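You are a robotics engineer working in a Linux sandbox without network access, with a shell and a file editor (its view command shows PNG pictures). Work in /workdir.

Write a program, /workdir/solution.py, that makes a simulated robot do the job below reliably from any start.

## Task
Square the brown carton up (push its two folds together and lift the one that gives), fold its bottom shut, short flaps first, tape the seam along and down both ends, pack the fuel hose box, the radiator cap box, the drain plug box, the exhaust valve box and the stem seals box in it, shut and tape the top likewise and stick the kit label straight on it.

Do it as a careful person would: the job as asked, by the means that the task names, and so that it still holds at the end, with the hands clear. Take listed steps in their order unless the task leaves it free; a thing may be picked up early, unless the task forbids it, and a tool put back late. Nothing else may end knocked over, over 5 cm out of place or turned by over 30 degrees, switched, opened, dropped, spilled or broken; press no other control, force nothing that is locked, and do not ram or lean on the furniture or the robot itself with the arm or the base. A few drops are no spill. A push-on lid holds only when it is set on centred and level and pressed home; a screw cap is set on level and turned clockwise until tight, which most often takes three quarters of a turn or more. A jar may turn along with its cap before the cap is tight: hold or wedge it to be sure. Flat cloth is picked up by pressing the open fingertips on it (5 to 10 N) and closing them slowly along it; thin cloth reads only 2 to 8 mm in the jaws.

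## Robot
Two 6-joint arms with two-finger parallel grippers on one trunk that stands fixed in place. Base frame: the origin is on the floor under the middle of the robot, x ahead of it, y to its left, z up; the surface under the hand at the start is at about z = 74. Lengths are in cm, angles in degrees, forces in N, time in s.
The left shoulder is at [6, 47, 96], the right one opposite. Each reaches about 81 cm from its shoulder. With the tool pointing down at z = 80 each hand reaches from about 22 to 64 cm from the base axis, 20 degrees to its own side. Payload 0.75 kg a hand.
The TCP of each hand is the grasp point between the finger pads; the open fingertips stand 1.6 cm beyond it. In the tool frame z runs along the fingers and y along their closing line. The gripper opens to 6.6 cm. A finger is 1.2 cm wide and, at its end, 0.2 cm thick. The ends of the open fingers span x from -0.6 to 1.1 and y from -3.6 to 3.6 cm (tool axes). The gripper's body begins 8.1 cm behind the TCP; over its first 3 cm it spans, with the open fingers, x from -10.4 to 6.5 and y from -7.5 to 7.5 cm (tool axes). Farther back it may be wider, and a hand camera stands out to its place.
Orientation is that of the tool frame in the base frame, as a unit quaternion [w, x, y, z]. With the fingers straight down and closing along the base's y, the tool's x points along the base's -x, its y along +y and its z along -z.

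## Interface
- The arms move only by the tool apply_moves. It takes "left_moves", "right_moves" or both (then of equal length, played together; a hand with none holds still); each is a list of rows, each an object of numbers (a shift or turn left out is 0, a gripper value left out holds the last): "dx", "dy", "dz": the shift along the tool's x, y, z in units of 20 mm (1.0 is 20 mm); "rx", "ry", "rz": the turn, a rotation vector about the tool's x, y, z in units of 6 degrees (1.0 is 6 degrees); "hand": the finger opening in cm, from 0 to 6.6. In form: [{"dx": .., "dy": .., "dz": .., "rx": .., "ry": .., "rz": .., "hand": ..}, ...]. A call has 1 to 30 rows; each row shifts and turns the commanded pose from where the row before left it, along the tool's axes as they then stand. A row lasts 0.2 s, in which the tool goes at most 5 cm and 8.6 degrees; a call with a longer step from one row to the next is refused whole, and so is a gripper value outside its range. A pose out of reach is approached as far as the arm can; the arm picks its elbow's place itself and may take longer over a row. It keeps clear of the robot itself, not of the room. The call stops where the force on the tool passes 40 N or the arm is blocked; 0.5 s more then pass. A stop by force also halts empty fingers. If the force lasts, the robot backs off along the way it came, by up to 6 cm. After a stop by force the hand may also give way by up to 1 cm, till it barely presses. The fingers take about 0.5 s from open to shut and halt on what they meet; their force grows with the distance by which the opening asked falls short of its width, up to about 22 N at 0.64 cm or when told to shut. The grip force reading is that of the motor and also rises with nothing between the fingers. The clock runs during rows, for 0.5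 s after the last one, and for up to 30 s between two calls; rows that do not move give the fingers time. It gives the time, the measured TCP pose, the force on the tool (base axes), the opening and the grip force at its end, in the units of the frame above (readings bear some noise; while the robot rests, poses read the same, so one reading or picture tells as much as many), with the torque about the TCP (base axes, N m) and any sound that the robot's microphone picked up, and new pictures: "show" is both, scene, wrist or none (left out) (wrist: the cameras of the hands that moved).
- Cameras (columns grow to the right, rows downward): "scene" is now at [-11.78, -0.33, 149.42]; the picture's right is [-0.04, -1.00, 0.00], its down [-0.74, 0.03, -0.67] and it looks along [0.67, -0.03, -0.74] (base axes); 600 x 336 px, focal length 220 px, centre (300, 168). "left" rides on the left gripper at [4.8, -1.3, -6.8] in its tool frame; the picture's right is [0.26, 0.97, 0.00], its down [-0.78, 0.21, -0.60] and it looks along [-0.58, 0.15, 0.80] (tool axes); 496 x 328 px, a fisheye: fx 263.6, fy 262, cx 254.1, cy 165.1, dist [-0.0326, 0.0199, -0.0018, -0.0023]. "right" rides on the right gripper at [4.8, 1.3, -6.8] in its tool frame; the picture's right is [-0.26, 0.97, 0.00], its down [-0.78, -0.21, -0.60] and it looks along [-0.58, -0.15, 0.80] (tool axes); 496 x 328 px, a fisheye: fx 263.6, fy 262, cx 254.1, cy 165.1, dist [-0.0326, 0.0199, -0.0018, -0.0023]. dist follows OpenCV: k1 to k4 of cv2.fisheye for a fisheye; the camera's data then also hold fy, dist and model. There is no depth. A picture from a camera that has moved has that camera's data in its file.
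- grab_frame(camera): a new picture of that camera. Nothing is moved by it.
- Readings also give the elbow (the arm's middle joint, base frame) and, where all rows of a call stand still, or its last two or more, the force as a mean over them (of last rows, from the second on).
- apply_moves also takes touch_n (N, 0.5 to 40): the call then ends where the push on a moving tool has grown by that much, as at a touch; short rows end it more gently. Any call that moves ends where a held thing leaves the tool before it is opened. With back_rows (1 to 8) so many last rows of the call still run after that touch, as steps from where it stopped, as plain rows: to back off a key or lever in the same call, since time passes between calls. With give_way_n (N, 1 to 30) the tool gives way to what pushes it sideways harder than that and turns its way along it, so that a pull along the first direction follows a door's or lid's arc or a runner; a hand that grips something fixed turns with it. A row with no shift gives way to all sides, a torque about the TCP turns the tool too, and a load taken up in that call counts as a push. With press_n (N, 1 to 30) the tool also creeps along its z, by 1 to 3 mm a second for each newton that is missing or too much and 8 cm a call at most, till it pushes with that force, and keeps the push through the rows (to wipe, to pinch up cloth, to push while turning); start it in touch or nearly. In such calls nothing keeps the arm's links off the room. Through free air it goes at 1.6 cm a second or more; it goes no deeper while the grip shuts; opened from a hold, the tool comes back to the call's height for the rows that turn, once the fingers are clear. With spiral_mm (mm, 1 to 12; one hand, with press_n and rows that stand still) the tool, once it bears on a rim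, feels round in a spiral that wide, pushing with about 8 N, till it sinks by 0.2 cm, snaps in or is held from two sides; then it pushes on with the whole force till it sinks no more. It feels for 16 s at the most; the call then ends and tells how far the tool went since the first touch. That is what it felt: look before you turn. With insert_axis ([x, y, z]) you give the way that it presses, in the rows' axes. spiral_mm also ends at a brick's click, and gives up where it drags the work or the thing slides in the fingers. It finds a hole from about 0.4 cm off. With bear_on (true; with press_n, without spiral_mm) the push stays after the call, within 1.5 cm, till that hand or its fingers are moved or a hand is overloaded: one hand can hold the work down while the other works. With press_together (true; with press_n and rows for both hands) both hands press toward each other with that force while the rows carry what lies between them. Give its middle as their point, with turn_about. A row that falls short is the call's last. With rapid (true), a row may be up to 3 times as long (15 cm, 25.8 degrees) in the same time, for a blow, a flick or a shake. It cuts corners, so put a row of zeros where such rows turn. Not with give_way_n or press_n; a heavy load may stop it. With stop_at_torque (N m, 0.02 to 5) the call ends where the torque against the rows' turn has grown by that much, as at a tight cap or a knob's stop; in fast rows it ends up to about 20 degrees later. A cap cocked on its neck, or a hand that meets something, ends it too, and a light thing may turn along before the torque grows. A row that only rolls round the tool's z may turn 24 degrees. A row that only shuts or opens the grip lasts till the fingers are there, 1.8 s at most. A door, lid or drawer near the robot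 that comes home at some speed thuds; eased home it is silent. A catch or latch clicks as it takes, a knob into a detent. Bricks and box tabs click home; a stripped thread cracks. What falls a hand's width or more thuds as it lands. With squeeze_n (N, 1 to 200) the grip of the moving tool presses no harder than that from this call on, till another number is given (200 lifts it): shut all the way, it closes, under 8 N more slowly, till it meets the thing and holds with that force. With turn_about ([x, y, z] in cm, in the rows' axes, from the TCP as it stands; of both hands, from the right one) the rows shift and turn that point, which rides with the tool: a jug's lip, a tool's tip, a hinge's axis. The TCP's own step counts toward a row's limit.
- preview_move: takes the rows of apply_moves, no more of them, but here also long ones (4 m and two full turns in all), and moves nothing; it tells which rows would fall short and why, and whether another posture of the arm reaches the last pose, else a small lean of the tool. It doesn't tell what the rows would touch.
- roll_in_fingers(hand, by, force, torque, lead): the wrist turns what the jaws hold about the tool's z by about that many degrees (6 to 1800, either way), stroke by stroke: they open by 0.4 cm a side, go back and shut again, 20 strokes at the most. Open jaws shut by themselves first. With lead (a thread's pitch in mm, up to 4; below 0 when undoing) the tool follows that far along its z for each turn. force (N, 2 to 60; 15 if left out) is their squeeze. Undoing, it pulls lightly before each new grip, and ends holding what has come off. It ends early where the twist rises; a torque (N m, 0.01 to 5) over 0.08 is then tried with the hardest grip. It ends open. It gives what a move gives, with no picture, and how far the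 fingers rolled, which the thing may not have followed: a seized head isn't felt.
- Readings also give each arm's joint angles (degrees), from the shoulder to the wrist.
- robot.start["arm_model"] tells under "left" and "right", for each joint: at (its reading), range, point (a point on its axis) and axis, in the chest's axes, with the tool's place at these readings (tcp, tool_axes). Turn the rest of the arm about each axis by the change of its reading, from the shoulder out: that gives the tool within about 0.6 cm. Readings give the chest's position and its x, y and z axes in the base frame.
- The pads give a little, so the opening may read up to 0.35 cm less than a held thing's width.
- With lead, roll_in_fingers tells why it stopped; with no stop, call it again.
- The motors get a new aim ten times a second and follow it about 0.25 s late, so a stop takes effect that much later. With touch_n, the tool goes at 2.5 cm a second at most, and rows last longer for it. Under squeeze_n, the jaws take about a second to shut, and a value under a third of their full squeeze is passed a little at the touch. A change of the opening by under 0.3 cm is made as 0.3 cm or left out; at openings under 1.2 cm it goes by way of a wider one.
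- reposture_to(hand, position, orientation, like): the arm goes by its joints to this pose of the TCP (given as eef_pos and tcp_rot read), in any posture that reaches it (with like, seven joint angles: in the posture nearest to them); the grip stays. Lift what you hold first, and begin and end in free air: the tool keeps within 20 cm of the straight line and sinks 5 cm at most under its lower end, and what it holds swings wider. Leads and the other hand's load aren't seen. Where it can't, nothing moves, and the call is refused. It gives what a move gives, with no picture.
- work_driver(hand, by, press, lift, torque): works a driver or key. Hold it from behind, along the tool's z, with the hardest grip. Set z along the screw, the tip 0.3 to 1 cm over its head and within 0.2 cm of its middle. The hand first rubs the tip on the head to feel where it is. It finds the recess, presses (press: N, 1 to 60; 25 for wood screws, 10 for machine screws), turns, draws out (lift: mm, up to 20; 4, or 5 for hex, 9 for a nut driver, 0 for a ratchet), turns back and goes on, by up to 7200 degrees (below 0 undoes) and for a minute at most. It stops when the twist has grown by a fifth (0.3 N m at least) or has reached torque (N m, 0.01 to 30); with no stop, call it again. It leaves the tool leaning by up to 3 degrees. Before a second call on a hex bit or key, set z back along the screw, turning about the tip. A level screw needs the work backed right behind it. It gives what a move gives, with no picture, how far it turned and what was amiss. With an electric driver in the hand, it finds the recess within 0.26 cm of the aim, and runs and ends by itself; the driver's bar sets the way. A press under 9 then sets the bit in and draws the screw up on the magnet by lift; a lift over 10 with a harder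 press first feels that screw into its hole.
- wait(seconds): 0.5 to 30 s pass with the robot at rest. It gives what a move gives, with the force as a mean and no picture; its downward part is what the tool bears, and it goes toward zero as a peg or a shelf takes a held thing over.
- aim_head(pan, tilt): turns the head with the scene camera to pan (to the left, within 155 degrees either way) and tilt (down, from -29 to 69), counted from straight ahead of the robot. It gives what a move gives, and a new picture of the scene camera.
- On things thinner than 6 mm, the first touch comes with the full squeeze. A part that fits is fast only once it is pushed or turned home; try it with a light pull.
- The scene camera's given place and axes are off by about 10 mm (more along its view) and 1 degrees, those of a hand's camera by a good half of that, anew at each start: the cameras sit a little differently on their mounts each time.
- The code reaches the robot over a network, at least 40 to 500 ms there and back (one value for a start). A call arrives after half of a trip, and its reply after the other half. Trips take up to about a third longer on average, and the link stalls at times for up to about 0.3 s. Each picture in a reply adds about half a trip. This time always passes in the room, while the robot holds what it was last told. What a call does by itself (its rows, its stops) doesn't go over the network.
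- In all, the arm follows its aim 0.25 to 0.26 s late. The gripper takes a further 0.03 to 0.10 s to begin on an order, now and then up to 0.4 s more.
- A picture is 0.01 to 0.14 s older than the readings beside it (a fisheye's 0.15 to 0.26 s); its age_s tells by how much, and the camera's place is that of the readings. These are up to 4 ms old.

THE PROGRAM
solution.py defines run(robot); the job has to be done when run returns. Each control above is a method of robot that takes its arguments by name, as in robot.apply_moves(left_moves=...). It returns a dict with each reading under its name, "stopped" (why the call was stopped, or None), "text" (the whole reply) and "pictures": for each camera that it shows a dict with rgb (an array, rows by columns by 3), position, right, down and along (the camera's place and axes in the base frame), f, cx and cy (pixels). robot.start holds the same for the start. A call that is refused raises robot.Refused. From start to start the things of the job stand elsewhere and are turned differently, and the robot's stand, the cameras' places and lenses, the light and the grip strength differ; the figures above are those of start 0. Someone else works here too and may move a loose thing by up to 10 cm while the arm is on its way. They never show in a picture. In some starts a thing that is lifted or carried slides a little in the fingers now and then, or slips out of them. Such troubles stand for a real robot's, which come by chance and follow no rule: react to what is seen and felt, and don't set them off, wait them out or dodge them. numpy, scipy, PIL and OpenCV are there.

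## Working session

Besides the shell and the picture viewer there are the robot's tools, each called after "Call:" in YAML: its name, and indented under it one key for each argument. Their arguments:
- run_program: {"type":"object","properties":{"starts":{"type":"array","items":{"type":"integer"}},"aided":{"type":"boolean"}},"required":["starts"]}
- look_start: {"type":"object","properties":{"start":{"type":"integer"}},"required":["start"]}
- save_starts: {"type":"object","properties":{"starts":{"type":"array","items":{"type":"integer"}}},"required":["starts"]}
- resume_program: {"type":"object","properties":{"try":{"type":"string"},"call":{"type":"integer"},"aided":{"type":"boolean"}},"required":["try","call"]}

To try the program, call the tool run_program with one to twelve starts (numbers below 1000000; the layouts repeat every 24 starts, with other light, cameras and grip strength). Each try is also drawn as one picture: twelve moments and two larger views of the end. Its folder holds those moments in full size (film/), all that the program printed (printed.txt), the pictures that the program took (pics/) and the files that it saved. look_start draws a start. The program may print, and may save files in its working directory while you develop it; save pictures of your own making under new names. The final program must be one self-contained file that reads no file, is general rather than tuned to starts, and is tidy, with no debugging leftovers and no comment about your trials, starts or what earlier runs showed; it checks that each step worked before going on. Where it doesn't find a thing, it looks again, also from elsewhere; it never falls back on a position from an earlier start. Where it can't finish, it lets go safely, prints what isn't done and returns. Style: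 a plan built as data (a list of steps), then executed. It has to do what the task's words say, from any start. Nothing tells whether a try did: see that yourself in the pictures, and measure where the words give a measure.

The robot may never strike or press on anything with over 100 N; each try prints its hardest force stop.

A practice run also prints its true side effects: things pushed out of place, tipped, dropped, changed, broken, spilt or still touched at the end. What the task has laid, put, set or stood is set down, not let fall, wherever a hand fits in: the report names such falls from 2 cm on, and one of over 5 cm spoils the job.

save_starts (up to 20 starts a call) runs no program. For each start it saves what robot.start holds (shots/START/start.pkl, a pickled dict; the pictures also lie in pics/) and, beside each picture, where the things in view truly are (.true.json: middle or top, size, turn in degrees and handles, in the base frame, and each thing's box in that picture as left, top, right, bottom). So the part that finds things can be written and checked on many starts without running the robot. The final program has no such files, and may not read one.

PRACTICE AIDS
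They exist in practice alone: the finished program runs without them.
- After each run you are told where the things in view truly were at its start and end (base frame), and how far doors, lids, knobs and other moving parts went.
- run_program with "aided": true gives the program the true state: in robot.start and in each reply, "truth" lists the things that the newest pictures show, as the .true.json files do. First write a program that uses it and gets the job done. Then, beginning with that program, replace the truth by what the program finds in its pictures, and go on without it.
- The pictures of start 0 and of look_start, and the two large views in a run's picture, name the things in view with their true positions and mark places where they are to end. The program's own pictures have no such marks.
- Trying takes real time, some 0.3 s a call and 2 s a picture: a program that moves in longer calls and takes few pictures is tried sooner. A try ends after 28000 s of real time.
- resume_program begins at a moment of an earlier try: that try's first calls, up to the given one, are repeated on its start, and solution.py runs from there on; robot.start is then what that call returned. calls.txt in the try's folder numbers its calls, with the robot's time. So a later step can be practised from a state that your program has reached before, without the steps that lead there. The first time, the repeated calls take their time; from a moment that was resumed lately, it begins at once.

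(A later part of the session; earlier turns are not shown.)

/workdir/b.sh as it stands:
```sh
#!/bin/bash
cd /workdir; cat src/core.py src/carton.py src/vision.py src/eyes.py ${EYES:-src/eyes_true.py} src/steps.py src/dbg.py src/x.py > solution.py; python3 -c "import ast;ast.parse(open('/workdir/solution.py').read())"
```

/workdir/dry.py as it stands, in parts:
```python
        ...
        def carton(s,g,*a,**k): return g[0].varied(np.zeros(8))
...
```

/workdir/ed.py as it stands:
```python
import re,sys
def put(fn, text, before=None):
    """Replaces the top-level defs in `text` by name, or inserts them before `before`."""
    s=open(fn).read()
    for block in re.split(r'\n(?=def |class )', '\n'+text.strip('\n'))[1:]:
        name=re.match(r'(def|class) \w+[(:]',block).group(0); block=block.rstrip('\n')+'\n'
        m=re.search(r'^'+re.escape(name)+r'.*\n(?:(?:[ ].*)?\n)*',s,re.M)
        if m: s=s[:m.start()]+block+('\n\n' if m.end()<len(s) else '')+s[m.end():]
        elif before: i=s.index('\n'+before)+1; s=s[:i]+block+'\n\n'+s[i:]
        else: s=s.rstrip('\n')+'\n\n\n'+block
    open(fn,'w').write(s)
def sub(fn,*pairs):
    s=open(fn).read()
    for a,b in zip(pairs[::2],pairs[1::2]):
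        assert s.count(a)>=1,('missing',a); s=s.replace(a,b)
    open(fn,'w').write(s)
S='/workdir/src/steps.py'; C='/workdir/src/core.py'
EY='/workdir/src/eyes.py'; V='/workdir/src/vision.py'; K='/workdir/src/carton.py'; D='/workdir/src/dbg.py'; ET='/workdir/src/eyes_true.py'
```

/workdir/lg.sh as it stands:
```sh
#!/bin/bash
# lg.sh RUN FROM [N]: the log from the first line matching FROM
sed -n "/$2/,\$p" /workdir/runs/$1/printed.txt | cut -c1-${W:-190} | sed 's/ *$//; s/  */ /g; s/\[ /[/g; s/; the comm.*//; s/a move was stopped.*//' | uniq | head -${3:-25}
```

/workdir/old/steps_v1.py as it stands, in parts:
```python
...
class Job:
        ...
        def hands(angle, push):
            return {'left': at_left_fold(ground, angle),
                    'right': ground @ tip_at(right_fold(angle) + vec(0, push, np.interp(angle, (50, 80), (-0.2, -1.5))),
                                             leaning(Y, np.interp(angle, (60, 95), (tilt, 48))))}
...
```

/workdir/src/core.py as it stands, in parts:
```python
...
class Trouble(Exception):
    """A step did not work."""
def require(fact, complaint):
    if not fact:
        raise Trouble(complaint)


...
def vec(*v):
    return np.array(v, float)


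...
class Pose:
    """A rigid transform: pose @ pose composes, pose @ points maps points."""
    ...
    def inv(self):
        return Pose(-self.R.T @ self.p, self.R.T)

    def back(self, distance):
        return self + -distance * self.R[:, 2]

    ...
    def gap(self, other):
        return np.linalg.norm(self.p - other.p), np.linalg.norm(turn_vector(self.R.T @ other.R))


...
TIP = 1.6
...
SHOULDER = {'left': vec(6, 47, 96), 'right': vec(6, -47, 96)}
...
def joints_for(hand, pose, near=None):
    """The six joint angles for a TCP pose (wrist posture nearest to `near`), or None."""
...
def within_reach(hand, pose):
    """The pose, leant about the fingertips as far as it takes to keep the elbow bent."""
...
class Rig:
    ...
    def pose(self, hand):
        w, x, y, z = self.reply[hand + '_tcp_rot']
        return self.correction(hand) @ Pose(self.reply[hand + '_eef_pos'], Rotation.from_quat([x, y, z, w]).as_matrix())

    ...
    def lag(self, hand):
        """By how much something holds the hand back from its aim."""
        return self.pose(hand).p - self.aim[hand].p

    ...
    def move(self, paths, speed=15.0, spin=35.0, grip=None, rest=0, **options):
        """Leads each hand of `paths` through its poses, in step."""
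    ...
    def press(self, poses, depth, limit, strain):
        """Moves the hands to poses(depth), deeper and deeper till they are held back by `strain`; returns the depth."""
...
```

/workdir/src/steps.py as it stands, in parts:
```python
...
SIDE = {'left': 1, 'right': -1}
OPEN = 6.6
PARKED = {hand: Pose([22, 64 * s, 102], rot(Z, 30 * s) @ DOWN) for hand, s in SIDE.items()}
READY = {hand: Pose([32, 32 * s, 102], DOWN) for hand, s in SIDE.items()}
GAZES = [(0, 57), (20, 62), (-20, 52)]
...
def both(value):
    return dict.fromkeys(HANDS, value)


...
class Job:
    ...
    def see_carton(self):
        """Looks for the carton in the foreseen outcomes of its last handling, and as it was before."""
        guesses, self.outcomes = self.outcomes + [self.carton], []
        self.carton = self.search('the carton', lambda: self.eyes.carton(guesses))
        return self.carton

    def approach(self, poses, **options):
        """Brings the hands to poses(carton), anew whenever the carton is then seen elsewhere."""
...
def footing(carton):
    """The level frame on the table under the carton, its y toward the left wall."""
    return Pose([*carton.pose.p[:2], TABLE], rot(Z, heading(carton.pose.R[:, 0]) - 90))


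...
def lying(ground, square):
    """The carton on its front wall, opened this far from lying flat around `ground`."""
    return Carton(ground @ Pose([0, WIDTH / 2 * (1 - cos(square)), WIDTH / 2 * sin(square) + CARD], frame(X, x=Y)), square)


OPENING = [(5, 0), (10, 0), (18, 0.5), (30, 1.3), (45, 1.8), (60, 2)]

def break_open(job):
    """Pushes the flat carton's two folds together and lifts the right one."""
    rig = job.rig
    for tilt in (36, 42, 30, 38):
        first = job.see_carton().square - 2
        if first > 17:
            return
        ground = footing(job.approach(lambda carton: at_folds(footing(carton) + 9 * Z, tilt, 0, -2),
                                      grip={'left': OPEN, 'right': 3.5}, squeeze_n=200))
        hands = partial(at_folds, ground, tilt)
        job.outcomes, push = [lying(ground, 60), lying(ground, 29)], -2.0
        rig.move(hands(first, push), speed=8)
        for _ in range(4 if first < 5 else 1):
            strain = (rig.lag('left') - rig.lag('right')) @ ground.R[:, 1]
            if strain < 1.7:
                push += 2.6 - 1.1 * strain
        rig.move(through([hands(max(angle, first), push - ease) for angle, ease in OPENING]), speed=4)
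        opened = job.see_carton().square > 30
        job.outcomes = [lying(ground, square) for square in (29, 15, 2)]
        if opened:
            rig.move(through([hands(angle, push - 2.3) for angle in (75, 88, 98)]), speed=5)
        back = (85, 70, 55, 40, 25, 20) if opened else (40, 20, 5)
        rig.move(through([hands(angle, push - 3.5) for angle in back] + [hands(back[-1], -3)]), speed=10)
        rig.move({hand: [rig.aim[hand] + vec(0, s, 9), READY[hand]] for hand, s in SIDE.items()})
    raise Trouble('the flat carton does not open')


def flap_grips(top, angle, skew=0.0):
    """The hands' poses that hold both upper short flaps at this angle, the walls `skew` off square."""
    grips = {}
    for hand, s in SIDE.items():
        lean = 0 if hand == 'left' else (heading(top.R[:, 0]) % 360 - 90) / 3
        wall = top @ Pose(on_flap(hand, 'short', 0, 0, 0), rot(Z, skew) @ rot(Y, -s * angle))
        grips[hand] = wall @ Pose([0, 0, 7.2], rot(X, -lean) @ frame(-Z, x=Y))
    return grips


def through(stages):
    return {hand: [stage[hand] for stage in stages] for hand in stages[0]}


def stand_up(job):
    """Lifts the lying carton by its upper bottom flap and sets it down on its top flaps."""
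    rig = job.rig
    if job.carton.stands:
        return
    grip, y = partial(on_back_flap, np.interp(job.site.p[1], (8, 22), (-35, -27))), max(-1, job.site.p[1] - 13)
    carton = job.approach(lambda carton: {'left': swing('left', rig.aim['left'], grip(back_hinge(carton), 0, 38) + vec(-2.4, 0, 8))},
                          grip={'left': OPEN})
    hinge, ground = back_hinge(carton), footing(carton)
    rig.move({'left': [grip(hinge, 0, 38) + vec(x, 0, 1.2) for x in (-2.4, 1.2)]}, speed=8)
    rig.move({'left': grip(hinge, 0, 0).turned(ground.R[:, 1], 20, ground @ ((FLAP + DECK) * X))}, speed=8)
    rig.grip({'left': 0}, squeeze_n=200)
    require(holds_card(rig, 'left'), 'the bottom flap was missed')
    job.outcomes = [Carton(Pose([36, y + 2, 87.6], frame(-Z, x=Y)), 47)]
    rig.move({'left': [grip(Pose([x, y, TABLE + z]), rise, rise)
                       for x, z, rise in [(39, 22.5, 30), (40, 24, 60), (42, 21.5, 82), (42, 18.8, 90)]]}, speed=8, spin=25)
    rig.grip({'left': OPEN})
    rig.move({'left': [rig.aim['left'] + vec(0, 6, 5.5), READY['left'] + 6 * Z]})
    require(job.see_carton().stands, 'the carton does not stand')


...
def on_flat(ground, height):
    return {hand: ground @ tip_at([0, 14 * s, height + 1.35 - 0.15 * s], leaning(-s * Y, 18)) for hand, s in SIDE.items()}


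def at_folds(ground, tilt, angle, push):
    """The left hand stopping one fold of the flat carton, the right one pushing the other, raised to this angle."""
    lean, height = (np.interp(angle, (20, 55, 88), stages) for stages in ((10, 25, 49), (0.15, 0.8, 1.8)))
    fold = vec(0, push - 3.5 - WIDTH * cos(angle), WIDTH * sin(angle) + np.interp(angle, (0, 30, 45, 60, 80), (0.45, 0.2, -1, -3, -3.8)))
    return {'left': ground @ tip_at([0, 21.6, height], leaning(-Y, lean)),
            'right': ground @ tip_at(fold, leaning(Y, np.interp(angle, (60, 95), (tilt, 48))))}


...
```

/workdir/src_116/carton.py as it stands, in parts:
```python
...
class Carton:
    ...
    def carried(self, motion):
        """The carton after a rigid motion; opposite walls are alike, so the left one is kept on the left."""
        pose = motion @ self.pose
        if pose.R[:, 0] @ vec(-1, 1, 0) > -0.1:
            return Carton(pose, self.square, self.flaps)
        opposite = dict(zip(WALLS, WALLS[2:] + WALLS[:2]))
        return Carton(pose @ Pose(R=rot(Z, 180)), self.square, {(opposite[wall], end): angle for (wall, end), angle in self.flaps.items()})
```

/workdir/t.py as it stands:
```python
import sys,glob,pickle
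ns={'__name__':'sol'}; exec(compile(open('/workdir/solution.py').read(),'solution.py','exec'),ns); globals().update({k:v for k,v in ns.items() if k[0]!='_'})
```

Call:
resume_program:
  try: "123_start16"
  call: 128
  aided: true

```text
start 16: the program ran to its end; ended at 348 s after 40 calls; force stops 0; side effects: none; picture: runs/124_start16/film.png
truly, at the start (base frame, cm): brown carton middle [46.1, 12.9, 74.2], turned -82.0 degrees; fuel hose box middle [61.7, 32.5, 76.0], turned -132.0 degrees; brown carton inside top [41.7, 12.3, 82.8], turned -82.0 degrees; radiator cap box middle [50.1, 36.3, 76.0], turned 50.0 degrees; drain plug box middle [35.1, 42.2, 75.3], turned 53.0 degrees; exhaust valve box middle [66.1, 18.0, 75.4], turned 93.0 degrees; stem seals box middle [60.7, 49.8, 75.1], turned -5.0 degrees; kit label middle [46.5, -22.8, 81.5], turned -85.0 degrees; brown carton back bottom flap middle [39.1, -5.2, 75.2], turned to 0.0 degrees (shut 90.0, open 0.0); brown carton front bottom flap middle [36.8, 11.7, 74.2], turned to 0.0 degrees (shut 90.0, open 0.0); brown carton left bottom flap middle [36.7, 15.2, 74.9], turned to 0.0 degrees (shut 90.0, open 0.0); brown carton back wall middle [48.4, -3.9, 75.2], turned to 178.0 degrees (shut 90.0, open 0.0); brown carton left wall middle [45.6, 16.4, 74.9], turned to 2.0 degrees (shut 90.0, open 0.0); label feeder middle [49.1, -22.6, 77.7], turned -85.0 degrees; brown carton back top flap middle [57.7, -2.6, 75.2], turned to 0.0 degrees (shut 90.0, open 0.0); brown carton front top flap middle [55.4, 14.2, 74.2], turned to 0.0 degrees (shut 90.0, open 0.0)
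truly, at the end (base frame, cm): brown carton middle [46.6, 35.7, 74.2], turned -90.0 degrees; fuel hose box middle [37.8, 70.3, 76.0], turned 180.0 degrees; brown carton inside top [42.1, 35.7, 82.8], turned -90.0 degrees; radiator cap box middle [51.3, 70.7, 76.0], turned 91.0 degrees; drain plug box middle [35.9, 60.3, 75.3], turned 1.0 degrees; exhaust valve box middle [47.4, 56.7, 75.4], turned 91.0 degrees; stem seals box middle [60.7, 49.8, 75.1], turned -5.0 degrees; kit label middle [46.5, -22.8, 81.5], turned -85.0 degrees; red tape gun middle [34.6, -36.6, 76.9], turned 91.0 degrees; brown carton back bottom flap middle [37.2, 19.6, 80.0], turned to 0.2 degrees (shut 90.0, open 0.0); brown carton left bottom flap middle [37.6, 39.7, 77.3], turned to 0.5 degrees (shut 90.0, open 0.0); brown carton front bottom flap middle [37.2, 35.7, 74.2], turned to 0.0 degrees (shut 90.0, open 0.0); brown carton back wall middle [46.6, 19.6, 80.0], turned to 161.2 degrees (shut 90.0, open 0.0); brown carton left wall middle [46.6, 39.7, 77.3], turned to 18.8 degrees (shut 90.0, open 0.0); brown carton right bottom flap middle [37.6, 15.6, 76.9], turned to 0.4 degrees (shut 90.0, open 0.0); label feeder middle [49.1, -22.6, 77.7], turned -85.0 degrees
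truly, parts that move: brown carton back bottom flap turns from 90 (shut) to 0 (open) degrees: 0 at the start, 0 to 0.2 on the way, 0.2 at the end; brown carton front bottom flap turns from 90 (shut) to 0 (open) degrees: 0 at the start, 0 to 0.1 on the way, 0 at the end; brown carton left bottom flap turns from 90 (shut) to 0 (open) degrees: 0 at the start, 0 to 0.5 on the way, 0.5 at the end; brown carton back wall turns from 90 (shut) to 0 (open) degrees: 178 at the start, 107.5 to 178 on the way, 161.2 at the end; brown carton left wall turns from 90 (shut) to 0 (open) degrees: 2 at the start, 2 to 72.5 on the way, 18.8 at the end; brown carton back top flap turns from 90 (shut) to 0 (open) degrees: 0 at the start, 0 to 0.2 on the way, 0.2 at the end; brown carton front top flap turns from 90 (shut) to 0 (open) degrees: 0 at the start, 0 to 0.6 on the way, 0.6 at the end; brown carton left top flap turns from 90 (shut) to 0 (open) degrees: 0 at the start, 0 to 0.4 on the way, 0.4 at the end
```

```bash
cd /workdir && python3 - <<'EOF'
from ed import *
sub(S, "                push += 2.6 - 1.1 * strain\n", "                push += 2.6 - 1.1 * strain\n                rig.move(hands(first, push), speed=4)\n")
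EOF
./b.sh; ./lg.sh 124_start16 "" 14; python3 - <<'EOF'
from t import *
g=Pose([46,20,74])
for p in (2,3,4,5):
    P=at_folds(g,36,98,p-2.3)['right']; Q=within_reach('right',P); print(P.back(-TIP).p,round(P.gap(Q)[1]),joints_for('right',Q), np.linalg.norm(P.back(-TIP).p-SHOULDER['right']))
EOF
```

```text
[46.  18.6 87. ] 16 [ 53.1  65.5  34.2  43.5  29.9 -59.8] 77.32575256305549
[46.  19.6 87. ] 21 [ 54.4  65.5  36.9  49.2  22.4 -65.1] 78.17546862587729
[46.  20.6 87. ] 28 [ 56.1  65.9  40.   67.9  12.9 -83.1] 79.02870225625729
[46.  21.6 87. ] 0 None 79.88534074372349sed: -e expression #1, char 0: no previous regular expression
```

```bash
cd /workdir && python3 - <<'EOF'
from ed import *
put(S, '''
def break_open(job):
    """Pushes the flat carton's two folds together and lifts the right one."""
    rig = job.rig
    for tilt in (36, 42, 30, 38):
        first = job.see_carton().square - 2
        if job.carton.square > AJAR:
            return
        ground = footing(job.approach(lambda carton: at_folds(footing(carton) + 9 * Z, tilt, 0, -2),
                                      grip={'left': OPEN, 'right': 3.5}, squeeze_n=200))
        job.outcomes, push = [lying(ground, 60), lying(ground, 29)], -2.0
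        rig.move(at_folds(ground, tilt, first, push), speed=8)
        for _ in range(4 if first < 5 else 1):
            strain = (rig.lag('left') - rig.lag('right')) @ ground.R[:, 1]
            if strain < 1.7:
                push += 2.6 - 1.1 * strain
                rig.move(at_folds(ground, tilt, first, push), speed=4)
        rig.move(through([at_folds(ground, tilt, max(angle, first), push - ease) for angle, ease in OPENING]), speed=4)
        back = (40, 20, 5)
        if job.see_carton().square > 30:
            nearer = min(0, 12 - ground.p[1]) * Y
            job.outcomes = [lying(ground + nearer, 29)]
            rig.move(through([at_folds(ground + (angle - 60) / 38 * nearer, tilt, angle, push - 2.3) for angle in (75, 88, 98)]), speed=5)
            ground, back = ground + nearer, (85, 70, 55, 40, 25, 20)
        job.outcomes = [lying(ground, square) for square in (29, 15, 2)]
        rig.move(through([at_folds(ground, tilt, angle, push - 3.5) for angle in back] + [at_folds(ground, tilt, back[-1], -3)]), speed=10)
        rig.move({hand: [rig.aim[hand] + vec(0, s, 9), READY[hand]] for hand, s in SIDE.items()})
    raise Trouble('the flat carton does not open')

def slide_flat(job):
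    rig = job.rig
    for slack in (1.5, 1.5, 2, 3, None):
        here = footing(job.see_carton())
        require(slack, 'the flat carton does not slide')
        if job.carton.stands or job.carton.square > AJAR and abs(here.p[0] - job.site.p[0]) < 4 and here.p[1] < 18 and here.gap(job.site)[1] < 12:
            return
        if (np.abs(here.p - job.site.p - Y) < (slack, slack + 1, 1)).all() and here.gap(job.site)[1] < 6 * slack:
            return
        here = footing(job.approach(lambda carton: on_flat(footing(carton), 11), grip=both(OPEN)))
        depth = rig.press(lambda depth: on_flat(here, -depth), 0.5, 2.5, 0.7)
        job.outcomes = [job.carton.carried(job.site @ here.inv()), lying(job.site, 8)]
        rig.move(on_flat(job.site, -depth), speed=6, spin=15)
        rig.move(on_flat(job.site, 12))
''')
sub(S, "OPEN = 6.6\n", "OPEN = 6.6\nAJAR = 19\n", "np.interp(job.site.p[1], (8, 22), (-35, -27))", "np.interp(job.carton.pose.p[1], (10, 22), (-35, -27))")
EOF
./b.sh && ./dry.py 123 | tail;  ./dry.py 119_start23
```

```text
dry ok 123_start0 206
dry ok 123_start1 180
dry ok 23_start15 207
dry ok 23_start16 200
dry ok 23_start19 177
dry ok 123_start8 207
dry ok 19_start23 207
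```

Call:
resume_program:
  try: "123_start16"
  call: 128
  aided: true

```text
start 16: the program ran to its end; ended at 331 s after 31 calls; force stops 0; side effects: none; picture: runs/125_start16/film.png
truly, at the start (base frame, cm): brown carton middle [46.1, 12.9, 74.2], turned -82.0 degrees; fuel hose box middle [61.7, 32.5, 76.0], turned -132.0 degrees; brown carton inside top [41.7, 12.3, 82.8], turned -82.0 degrees; radiator cap box middle [50.1, 36.3, 76.0], turned 50.0 degrees; drain plug box middle [35.1, 42.2, 75.3], turned 53.0 degrees; exhaust valve box middle [66.1, 18.0, 75.4], turned 93.0 degrees; stem seals box middle [60.7, 49.8, 75.1], turned -5.0 degrees; kit label middle [46.5, -22.8, 81.5], turned -85.0 degrees; brown carton back bottom flap middle [39.1, -5.2, 75.2], turned to 0.0 degrees (shut 90.0, open 0.0); brown carton front bottom flap middle [36.8, 11.7, 74.2], turned to 0.0 degrees (shut 90.0, open 0.0); brown carton left bottom flap middle [36.7, 15.2, 74.9], turned to 0.0 degrees (shut 90.0, open 0.0); brown carton back wall middle [48.4, -3.9, 75.2], turned to 178.0 degrees (shut 90.0, open 0.0); brown carton left wall middle [45.6, 16.4, 74.9], turned to 2.0 degrees (shut 90.0, open 0.0); label feeder middle [49.1, -22.6, 77.7], turned -85.0 degrees; brown carton back top flap middle [57.7, -2.6, 75.2], turned to 0.0 degrees (shut 90.0, open 0.0); brown carton front top flap middle [55.4, 14.2, 74.2], turned to 0.0 degrees (shut 90.0, open 0.0)
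truly, at the end (base frame, cm): brown carton middle [27.6, 10.0, 87.6], turned -89.0 degrees; fuel hose box middle [37.8, 70.3, 76.0], turned 180.0 degrees; brown carton inside top [36.3, 10.2, 92.1], turned -89.0 degrees; radiator cap box middle [51.3, 70.7, 76.0], turned 91.0 degrees; drain plug box middle [35.9, 60.3, 75.3], turned 1.0 degrees; exhaust valve box middle [47.4, 56.7, 75.4], turned 91.0 degrees; stem seals box middle [60.7, 49.8, 75.1], turned -5.0 degrees; kit label middle [46.5, -22.8, 81.5], turned -85.0 degrees; brown carton left bottom flap middle [36.1, 22.3, 96.6], turned to -0.7 degrees (shut 90.0, open 0.0); brown carton right bottom flap middle [36.5, -2.2, 96.6], turned to -1.0 degrees (shut 90.0, open 0.0); brown carton left wall middle [36.1, 22.3, 87.6], turned to 89.3 degrees (shut 90.0, open 0.0); brown carton right wall middle [36.6, -2.1, 87.6], turned to 89.3 degrees (shut 90.0, open 0.0); brown carton back bottom flap middle [45.1, 10.2, 97.0], turned to -1.4 degrees (shut 90.0, open 0.0); brown carton front bottom flap middle [27.6, 10.0, 97.0], turned to 0.0 degrees (shut 90.0, open 0.0); brown carton back wall middle [45.0, 10.2, 87.6], turned to 90.7 degrees (shut 90.0, open 0.0); brown carton left top flap middle [36.1, 22.3, 78.7], turned to -0.1 degrees (shut 90.0, open 0.0)
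truly, parts that move: brown carton back bottom flap turns from 90 (shut) to 0 (open) degrees: 0 at the start, -5.2 to 0 on the way, -1.4 at the end; brown carton front bottom flap turns from 90 (shut) to 0 (open) degrees: 0 at the start, 0 to 0 on the way, 0 at the end; brown carton left bottom flap turns from 90 (shut) to 0 (open) degrees: 0 at the start, -8 to 0 on the way, -0.7 at the end; brown carton back wall turns from 90 (shut) to 0 (open) degrees: 178 at the start, 68.8 to 178 on the way, 90.7 at the end; brown carton left wall turns from 90 (shut) to 0 (open) degrees: 2 at the start, 2 to 111.2 on the way, 89.3 at the end; brown carton back top flap turns from 90 (shut) to 0 (open) degrees: 0 at the start, 0 to 0.1 on the way, 0.1 at the end; brown carton front top flap turns from 90 (shut) to 0 (open) degrees: 0 at the start, 0 to 0.6 on the way, 0.6 at the end; brown carton right wall turns from 90 (shut) to 0 (open) degrees: 2 at the start, 2 to 111.2 on the way, 89.3 at the end
```

```bash
cd /workdir && ./lg.sh 125_start16 "resumed" 24; ./lg.sh 123_start15 "1 make_room" 60
```

```text
resumed 0.18099999999998695 (128, 3) ../123_start16/state3.pkl
 T: p [46.1 19.7 74.7] yaw 89 tilt 90 sq 2 B[] T[]
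 T: p [46.4 25.1 81.5] yaw 89 tilt 90 sq 55 B[] T[] EYE [1.1 -0. -0.4 1.9 -2.2 0. 0. 0. 0. ] 189.46
 T: p [46.3 14.3 78.8] yaw 89 tilt 90 sq 31 B[] T[]
@140 t287 2 break_open
 T: p [46.3 14.3 78.8] yaw 89 tilt 90 sq 31 B[] T[]
 T: p [36.4 10. 87.6] yaw 92 tilt 180 sq 49 B[] T[]
@149 t310 2 stand_up
 T: p [36.3 10. 87.6] yaw 92 tilt 180 sq 49 B[] T[]
 T: p [36.3 10.1 87.6] yaw 91 tilt 180 sq 89 B[] T[]
@159 t331 2 true_up
DONE
END call 159
@152 t318 1 make_room
 T: p [32. -10.1 74.7] yaw 90 tilt 90 sq 2 B[] T[]
 slide_flat:1138 l e [-0. -0.2 0.9] F [-4 10 18] w6.6 r e [0. 0. 0.8] F [-4 -10 27] w6.6
 !! stop at call 158 row 3 (right hand): the force on the tool passed its limit at 40
TROUBLE slide_flat:1140 
 T: p [32.5 -9.8 74.7] yaw 90 tilt 90 sq 2 B[] T[]
@169 t349 withdrawn
 T: p [32.5 -9.8 74.7] yaw 90 tilt 90 sq 2 B[] T[]
 T: p [46.3 1.9 74.7] yaw 90 tilt 90 sq 2 B[] T[]
@176 t363 2 slide_flat
 T: p [46.3 1.9 74.7] yaw 90 tilt 90 sq 2 B[] T[]
 T: p [46. 6.9 81.5] yaw 89 tilt 90 sq 56 B[] T[]
 T: p [45.8 3.8 78.7] yaw 90 tilt 90 sq 31 B[] T[]
@188 t389 2 break_open
 T: p [45.8 3.8 78.7] yaw 90 tilt 90 sq 31 B[] T[]
 T: p [37.4 1.9 87.6] yaw 89 tilt 180 sq 45 B[] T[]
@197 t411 2 stand_up
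 T: p [37.4 1.8 87.6] yaw 89 tilt 180 sq 45 B[] T[]
 T: p [37.5 1.5 87.6] yaw 87 tilt 180 sq 90 B[] T[]
@207 t431 2 true_up
 T: p [37.5 1.5 87.6] yaw 87 tilt 180 sq 90 B[] T[]
 T: p [35.4 -8.3 87.6] yaw 141 tilt 180 sq 87 B[] T[]
@217 t448 3 turn_for_taping
 T: p [35.4 -8.3 87.6] yaw 141 tilt 180 sq 87 B[] T[]
 T: p [35.5 -8.3 87.6] yaw 139 tilt 180 sq 88 B[r50 l48] T[]
@222 t464 3 break_short_creases
 T: p [35.5 -8.4 87.6] yaw 139 tilt 180 sq 88 B[r50 l48] T[]
 T: p [35.3 -8.2 87.6] yaw 139 tilt 180 sq 88 B[r107 l107] T[]
@234 t482 3 fold_short_flaps
 T: p [34.7 -8.9 87.6] yaw 143 tilt 180 sq 89 B[f90 b90 l97] T[f6]
@238 t493 3 push_long_flaps
 T: p [34.5 -9.2 87.6] yaw 143 tilt 180 sq 88 B[f90 b90 l96] T[f8 b-3]
@244 t508 3 hold_seam
@251 t532 3 take_gun
 tape r [-13.6 0. -5.8] e[0.1 -0.7] ln-26 c[-1. 1.7] lag 1.4 |rr
@273 t553 3 tape_far_end
 tape rrr [-13.6 0.1 -2.3] e[3.6 1.5] ln9 c[-0.4 1.3] lag -0.2 [-13.6 -1.2 -2.5] e[3.7 1.7] ln8 c[-0.4 1.3] lag -0.3 || [-14.6 -3.1 -2.6] e[3.8 2. ] ln7 c[0.1 2. ] lag 0.2 || [-14
TROUBLE tape_along_seam:1475 stroke:1982 stroke:1450 the tape does not stick
 T: p [29.8 1.4 87.6] yaw -179 tilt 180 sq 89 B[f91 r95 b90 l96] T[]
 taped -11.5 0.07
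 taped 13.2 0.0
@355 t702 withdrawn
 T: p [29.8 1.4 87.6] yaw -179 tilt 180 sq 89 B[f91 r95 b90 l96] T[]
 T: p [33.3 -6.1 87.6] yaw 140 tilt 180 sq 89 B[f90 r95 b90] T[]
@365 t725 3 turn_for_taping
@365 t725 3 break_short_creases
@365 t725 3 fold_short_flaps
 T: p [33.2 -6.2 87.6] yaw 140 tilt 180 sq 89 B[f91 r95 b90 l96] T[]
@369 t737 3 push_long_flaps
 T: p [33.1 -6.4 87.6] yaw 140 tilt 180 sq 89 B[f91 r95 b90 l97] T[]
@375 t752 3 hold_seam
@382 t776 3 take_gun
@382 t776 3 tape_far_end
 tape r [-10.6 -0.2 1.4] e[-0.2 0.1] ln5 c[2.8 0.4] lag 1.5 |rrrr [-2.9 -0.3 1.4] e[0.4 0.1] ln6 c[2.8 0.7] lag 1.5 |rrr [2.7 -0.2 1.4] e[-0.1 -0. ] ln5 c[2.8 0.5] lag 1.5 |rrrr
@408 t814 3 tape_along_seam
 gun at [15. 0.8 -0.8] eye [0.4 -0.6 -0.1] hold [2.2 18.1 -1. ] 49 [1.5 3.9] 0.47
 tape r [13.6 0.6 -1.3] e[-0.8 -0.9] ln54 c[3.5 0.6] lag 0.9 |r| [12.1 0.7 1.6] e[0.3 1.9] ln57 c[3.5 0.5] lag 0.1 |r| [11.3 0.4 1.5] e[1. 3.4] ln59 c[3.5 0.5] lag -0.0 r|rr
@444 t867 3 tape_near_end
@448 t876 3 tear_tape_off
@456 t898 3 lay_gun_down
```

View /workdir/runs/123_start19/film.png

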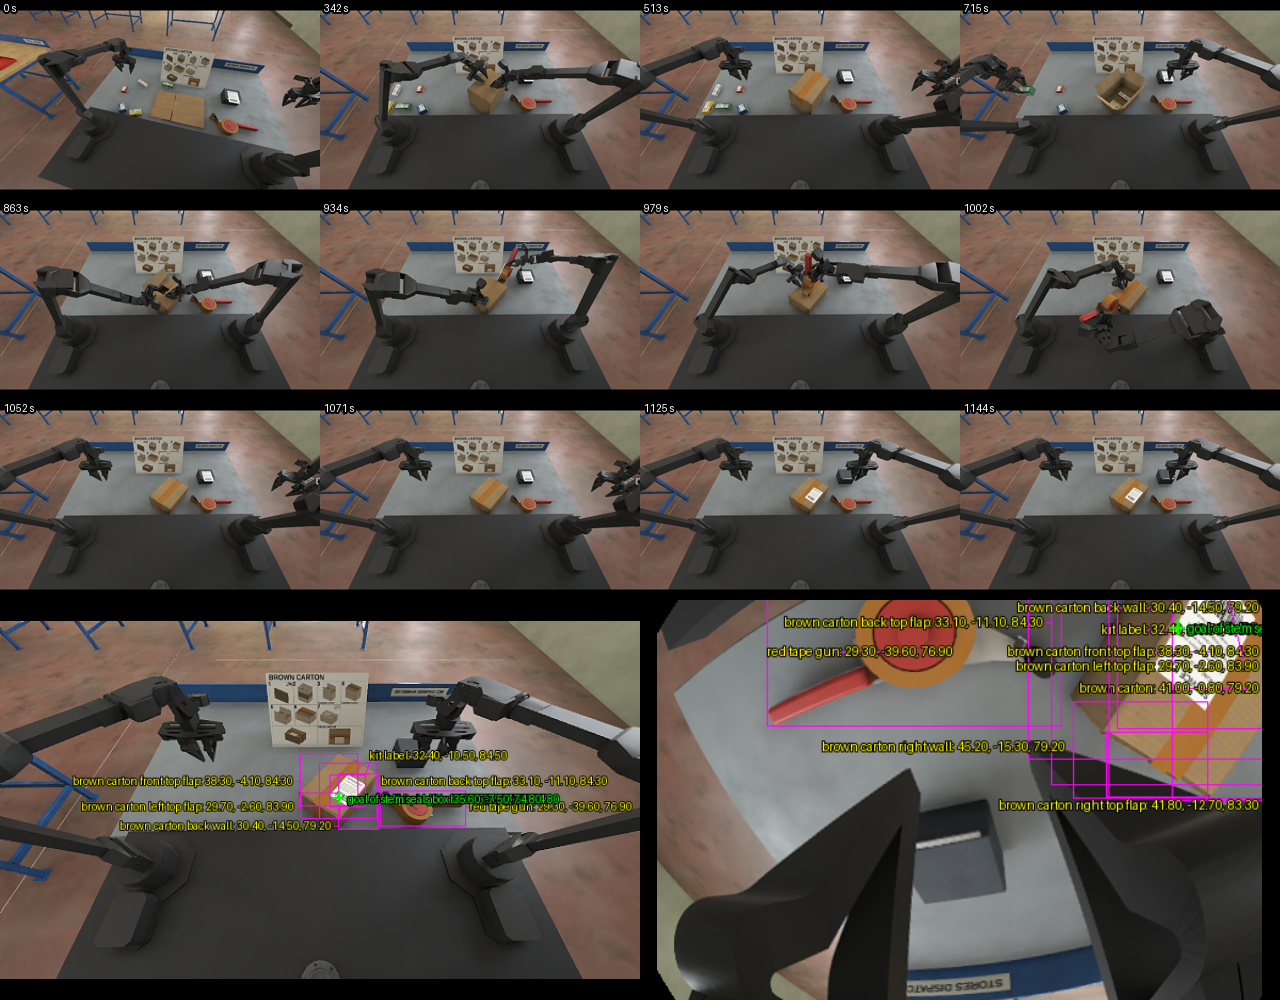

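```bash
cd /workdir && sed -n '/^def tape_near_end/,/^def lay_gun_down/p' src/steps.py; grep -h "  tape" runs/123_start{0,1,8,19}/printed.txt runs/119_start{17,18,20,21,22,23}/printed.txt | sed 's/  */ /g; s/\[ /[/g' | grep -E "ln-?[0-9] " | cut -c1-75; ls runs/123_start19/film
```

```text
def tape_near_end(job):
    if 'near end' in job.bare:
        hold_beside_seam(job)
        carry_gun(job, (14.5, 4, 15), (15, 3, 55))
        hold_beside_seam(job, -3.5, 20)
        sight_gun(job)
        brace(job, 1.5)
        stroke(job, [(ROLLER_AT_WALL, 0, z) for z in (-0.5, -4.7)], -X, 55, 1)
        brace(job, -1.5)
        carry_gun(job, (18, -3, 35), (24, 1, 20), (22, 10, 0))


def beside_carton(job):
    """The right hand holding the gun upright, clear of the carton."""
    return rolling(deck(job.carton), (-5, 0, 8), 0) @ gun_grip(46) + -14 * Y


def tear_tape_off(job):
    rig, clear = job.rig, beside_carton(job)
    above = rig.aim['right'] + max(0, clear.p[2] - 3 - rig.aim['right'].p[2]) * Z
    rig.move({'right': [above, above + 7 * deck(job.carton).R[:, 1], clear]})
    job.hold = job.eyes.held_gun(job.hold)
    rig.move({'left': [rig.aim['left'] + 6 * Z, READY['left']]})


def lay_gun_down(job):
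 tape r [-10.7 0.1 1.4] e[-0.3 0.1] ln4 c[1. 0.5] lag 1.5 |rrrr [-3. 0. 1.4
 tape r [-10.2 0.3 1.5] e[-0.5 0. ] ln5 c[0.3 0.8] lag 1.5 |rrrr [-2.4 1.1 
 tape r [-11.7 0.3 1.4] e[0.3 -0.1] ln7 c[0.1 0.4] lag 1.6 |rrrr [-2.9 -1. 
 tape r [-9.7 0.5 1.4] e[-0.3 -0.3] ln4 c[-0. 0.4] lag 1.5 |rrrr [-2.3 0.5 
 tape r [-11.3 0.4 1.4] e[0.2 -0.1] ln8 c[-0.4 -0.4] lag 1.6 |rrrr [-2.7 -0
 tape r [-10. 0.2 1.4] e[-0.4 -0.3] ln4 c[-0.5 0. ] lag 1.5 |rrrr [-2.5 0. 
 tape r [-10.8 -0.2 1.4] e[-0.5 0.3] ln4 c[-0.2 0.4] lag 1.5 |rrrr [-2.4 0.
 tape r [-10.2 0.3 1.5] e[-0.5 -0.2] ln5 c[-0.7 0.1] lag 1.5 |rrrr [-2. -0.
 tape r [-12. 0.2 1.4] e[0.4 0. ] ln9 c[-0.2 1.1] lag 1.6 |rrrr [-3.2 -0.6 
 tape r [-9.7 0. 1.4] e[-0.5 -0.1] ln3 c[0.1 1.1] lag 1.5 |rrrrr| [-9.5 -0.
 tape r [-13. -0.4 0.9] e[1.1 0.4] ln9 c[-0.4 0.9] lag 1.3 |rrrr| [-10. -0.
 tape r [-10.6 -0.1 1.5] e[-0.2 0. ] ln5 c[-0.3 0.2] lag 1.5 |rrrr [-2.8 -0
 tape [-10.5 0.1 1.4] e[-0.2 -0.1] ln3 c[-0.7 0.7] lag 1.5 |rrrr [-2.7 0.2 
 tape r [-10.3 -0.4 1.4] e[-0.4 0.1] ln5 c[0.2 0.4] lag 1.5 |rrrr [-2.5 -0.
 tape r [-10.9 -0.5 1.4] e[-0.3 0.2] ln6 c[0.2 0.1] lag 1.5 |rrrr [-2.6 -0.
 tape r [-9.9 0.1 1.4] e[-0.6 -0.1] ln5 c[-0.5 0.4] lag 1.5 |rrrr [-2.2 -0.
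 tape [-11.1 0. 1.4] e[0.2 0.1] ln8 c[-0.6 -0.4] lag 1.4 |rrrr [-3. -1.1 1.
 tape r [-10.1 0.3 1.5] e[-0.4 -0.1] ln5 c[-0.4 0.3] lag 1.5 |rrrr [-2.4 0.
 tape r [-10.7 0.1 1.4] e[-0.1 -0.2] ln2 c[-0.7 -0.1] lag 1.5 |rrrr [-2.5 0
 tape r [-10.1 -0.1 1.4] e[-0.3 -0. ] ln5 c[-0.5 0.2] lag 1.5 |rrrr [-2.3 -
00_0s.png
01_342s.png
02_513s.png
03_715s.png
04_863s.png
05_934s.png
06_979s.png
07_1002s.png
08_1052s.png
09_1071s.png
10_1125s.png
11_1144s.png
```

```bash
cd /workdir && grep -h "  tape" runs/123_start{0,1,8,19,15}/printed.txt runs/119_start{17,18,20,21,22,23}/printed.txt runs/118*/printed.txt | sed 's/  */ /g; s/\[ /[/g; s/ c\[[^]]*\]//g' | grep -E "ln[4-6][0-9] " | cut -c1-175;  grep -h "  tape" runs/123_start{0,1,8,19,15}/printed.txt runs/119_start{17,18,20,21,22,23}/printed.txt | sed 's/  */ /g; s/\[ /[/g; s/ c\[[^]]*\]//g' | grep -E "ln-[1-4][0-9] " | cut -c1-135
```

```text
 tape r [13.7 0.6 -2.2] e[-0.5 -0.4] ln50 lag 0.9 |rr
 tape r [13.7 0.1 -2.3] e[-0.6 -0.4] ln49 lag 1.0 r|rr
 tape [13.6 0.4 -2. ] e[-0.6 -0.7] ln50 lag 0.9 |rr
 tape r [13.7 1. -2.4] e[-0.2 0.3] ln48 lag 1.0 r [13.6 0.1 -0.8] e[-0.4 -0.4] ln49 lag 1.0 |rr
 tape [13.6 0.2 -1.4] e[-0.6 -0.8] ln54 lag 0.9 |r| [13.6 0.6 -0.2] e[-0.5 -0.6] ln52 lag 0.8 |rrr
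 tape [13.6 0.3 -1.9] e[-0.5 -0.4] ln52 lag 0.9 |rr
 tape r [13.6 0.9 -2.2] e[-0.3 -0.2] ln50 lag 0.9 |rr
 tape r [13.6 0.5 -1.4] e[-0.4 -0.4] ln53 lag 0.9 |rr
 tape r [13.6 0.6 -1.3] e[-0.8 -0.9] ln54 lag 0.9 |r| [12.1 0.7 1.6] e[0.3 1.9] ln57 lag 0.1 |r| [11.3 0.4 1.5] e[1. 3.4] ln59 lag -0.0 r|rr
 tape Sr [13.6 0.8 -2. ] e[-0.7 -0.5] ln52 lag 0.9 r|rr| [13.6 0.3 -0.5] e[-0.6 -0.2] ln49 lag 0.7 |rr
 tape r [13.7 0.5 -1.3] e[-0.7 -1.1] ln52 lag 1.0 |rr
 tape r [13.6 0.7 -2.4] e[-0.4 -0.2] ln50 lag 0.9 r|rr
 tape r [13.7 0.5 -1.6] e[-0.4 -0.4] ln53 lag 1.0 |rr
 tape r [13.6 0.7 -1.5] e[-0.9 -1. ] ln54 lag 0.9 |rr
 tape r [13.7 0.6 -1.6] e[-0.6 -0.6] ln54 lag 0.9 |rr
 tape r [13.6 0.7 -1.7] e[-0.4 -0.2] ln53 lag 0.9 r|rr
 tape r [13.6 0.3 -1.6] e[-0.3 0.4] ln52 lag 0.9 |rrSr
 tape r [13.6 0.9 -2.4] e[-0.5 0.3] ln49 lag 0.9 |rr
 tape r [13.7 0.8 -1.7] e[-0.5 0.8] ln52 lag 0.9 |rrSr
 tape r [13.6 0.5 -2.7] e[-0.4 0.1] ln48 lag 1.0 r|rr
 tape r [13.6 0.3 -2.6] e[-0.6 -0.7] ln51 lag 0.9 r|rrSr
 tape r [13.6 1. -1.5] e[-0.7 -0.4] ln53 lag 0.9 |rr
 tape r [13.6 0.8 -1.8] e[0. 0.6] ln52 lag 0.9 r|rrSr
 tape [13.7 1. -1.7] e[-0.7 -0. ] ln53 lag 0.9 |rr
 tape r [13.6 0.4 -1.7] e[-0.6 -0.4] ln53 lag 1.0 |rr
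 tape r [13.6 1.1 -1.7] e[-0.8 -0.5] ln53 lag 0.9 || [13.6 0.1 -0.3] e[-0.5 -0.4] ln51 lag 0.7 |r| [13.5 0.6 -0.3] e[-0.6 -0.3] ln50 lag 0.8 |rr
 tape r [13.7 1.2 -2.2] e[-0.4 0.7] ln48 lag 0.9 |rrSr
 tape [13.5 0.7 -1.4] e[-0.7 -0.5] ln54 lag 0.9 |r| [13.6 1.1 -0.1] e[-0.7 0.1] ln53 lag 1.0 |rr
 tape r [13.5 0.7 -1.3] e[-0.5 0.2] ln53 lag 0.9 |rrSr
 tape [13.6 1.1 -1.3] e[-1. -0.9] ln54 lag 1.0 || [13.3 0.7 0.6] e[-0.4 0.3] ln54 lag 0.8 |r| [13.6 1.6 -0.7] e[-1.2 -1.1] ln52 lag 1.1 |rr
 tape Sr [13.7 0.8 -1.7] e[-0.8 -0.4] ln51 lag 0.9 |rr
 tape r [13.7 -0.4 -2. ] e[-0.6 -0.5] ln50 lag 0.9 r [13.6 0.7 -1.1] e[-0.1 0.5] ln49 lag 1.0 |rrrr| [13.6 0.8 -1.4] e[-0.9 -0.6] ln47 lag 0.8 |rrSr
 tape r [13.6 0.5 -2.3] e[-0.6 -0.1] ln49 lag 1.0 r|rr
 tape r [13.6 0.3 -1.9] e[-0. 0.1] ln50 lag 0.9 |rr
 tape [-13.6 0.3 -5.9] e[0.2 -0.5] ln-27 lag 1.5 r|rr
 tape SrSrr [-13.6 0.5 -6.3] e[0. -0.5] ln-25 lag 1.4 rSr|rr
 tape [-13.6 -0.2 -5.9] e[0.4 -0.5] ln-25 lag 1.4 r|rr
 tape Srr [-13.6 0.2 -6.4] e[0.3 -0.2] ln-24 lag 1.5 r|Srr
 tape r [-13.7 0.2 -6.2] e[0.5 -0.5] ln-26 lag 1.5 |rr
 tape SrSr [-13.6 0.7 -5.8] e[-0. -0.4] ln-27 lag 1.5 Sr|rr
 tape [-13.7 0.3 -6.3] e[0.5 -0.7] ln-26 lag 1.4 r|rr
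 tape SrSr [-13.8 0.2 -6.3] e[0.4 -0.5] ln-24 lag 1.4 Sr|rr
 tape r [-13.6 0. -5.8] e[0.1 -0.7] ln-26 lag 1.4 |rr
 tape SrSr [-13.6 0.6 -5.5] e[-0. -0.7] ln-27 lag 1.5 Sr|rr
 tape [-13.6 0. -6. ] e[0.6 -0.5] ln-27 lag 1.4 r|rr
 tape SrSr [-13.6 0.5 -6.2] e[-0.2 -0.7] ln-25 lag 1.4 Sr|rr
 tape [-13.6 0.2 -6.1] e[0.7 -0.4] ln-28 lag 1.4 r [-13.8 -0.8 -4.6] e[0.2 -0.3] ln-28 lag 1.4 |rr
 tape Sr [-13.7 0.2 -6.2] e[0.1 -0.6] ln-27 lag 1.4 Sr|rr
 tape r [-13.7 0.2 -5.5] e[0.5 -0.5] ln-29 lag 1.4 |rrr
 tape SrSr [-13.6 0. -5.3] e[0.3 -0.6] ln-29 lag 1.4 Sr|rr
 tape [-13.6 0.2 -6.2] e[0.6 0.1] ln-27 lag 1.4 r [-13.7 -0.7 -5.1] e[0.7 0.3] ln-27 lag 1.4 |rr
 tape Sr [-13.6 0.1 -6.1] e[0.2 0.1] ln-25 lag 1.4 |Srr
 tape r [-13.6 0.6 -6.1] e[0.4 -0.6] ln-25 lag 1.5 [-13.8 -0.4 -5. ] e[0.2 -0.3] ln-24 lag 1.5 |rrr
 tape Srr [-13.6 0.6 -6.4] e[0.1 -0.8] ln-24 lag 1.4 rSr|rr
 tape r [-13.8 0.8 -4.9] e[-0.1 -0.9] ln-32 lag 1.4 r|rr| [-13.3 -0.4 0.5] e[-0.5 -1.3] ln-37 lag 2.5 || [-13.3 -0.2 0.5] e[-0.7 -1.5] 
 tape SrSr [-13.6 0.6 -5.1] e[-0.1 -0.3] ln-30 lag 1.4 Sr|rr
```

```bash
cd /workdir && ls v/*.png | head -40; grep -h "^cal" runs/1[12]*/printed.txt | sort | head -8; python3 - <<'EOF'
import cv2,glob
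im=cv2.imread('runs/123_start15/film/'+sorted(__import__('os').listdir('runs/123_start15/film'))[-1]); print(im.shape)
a=cv2.imread('shots/15/pics/000_scene.png'); 
cv2.imwrite('v/a.png',cv2.resize(im[30:160,220:420],None,fx=5,fy=5,interpolation=cv2.INTER_CUBIC))
EOF
```

```text
v/a.png
v/b.png
v/m0.png
v/m1.png
cal 0.37 [ 0.8 -0.  -0.1]
cal 0.37 [ 0.9 -0.  -0.1]
cal 0.37 [-0.   0.4 -0.1]
cal 0.38 [ 0.   0.4 -0.1]
cal 0.38 [ 0.1  0.4 -0.1]
cal 0.38 [ 0.3 -0.3 -0.1]
cal 0.38 [ 0.3 -0.3 -0.1]
cal 0.38 [ 0.9 -0.  -0.1]
(400, 640, 3)
```

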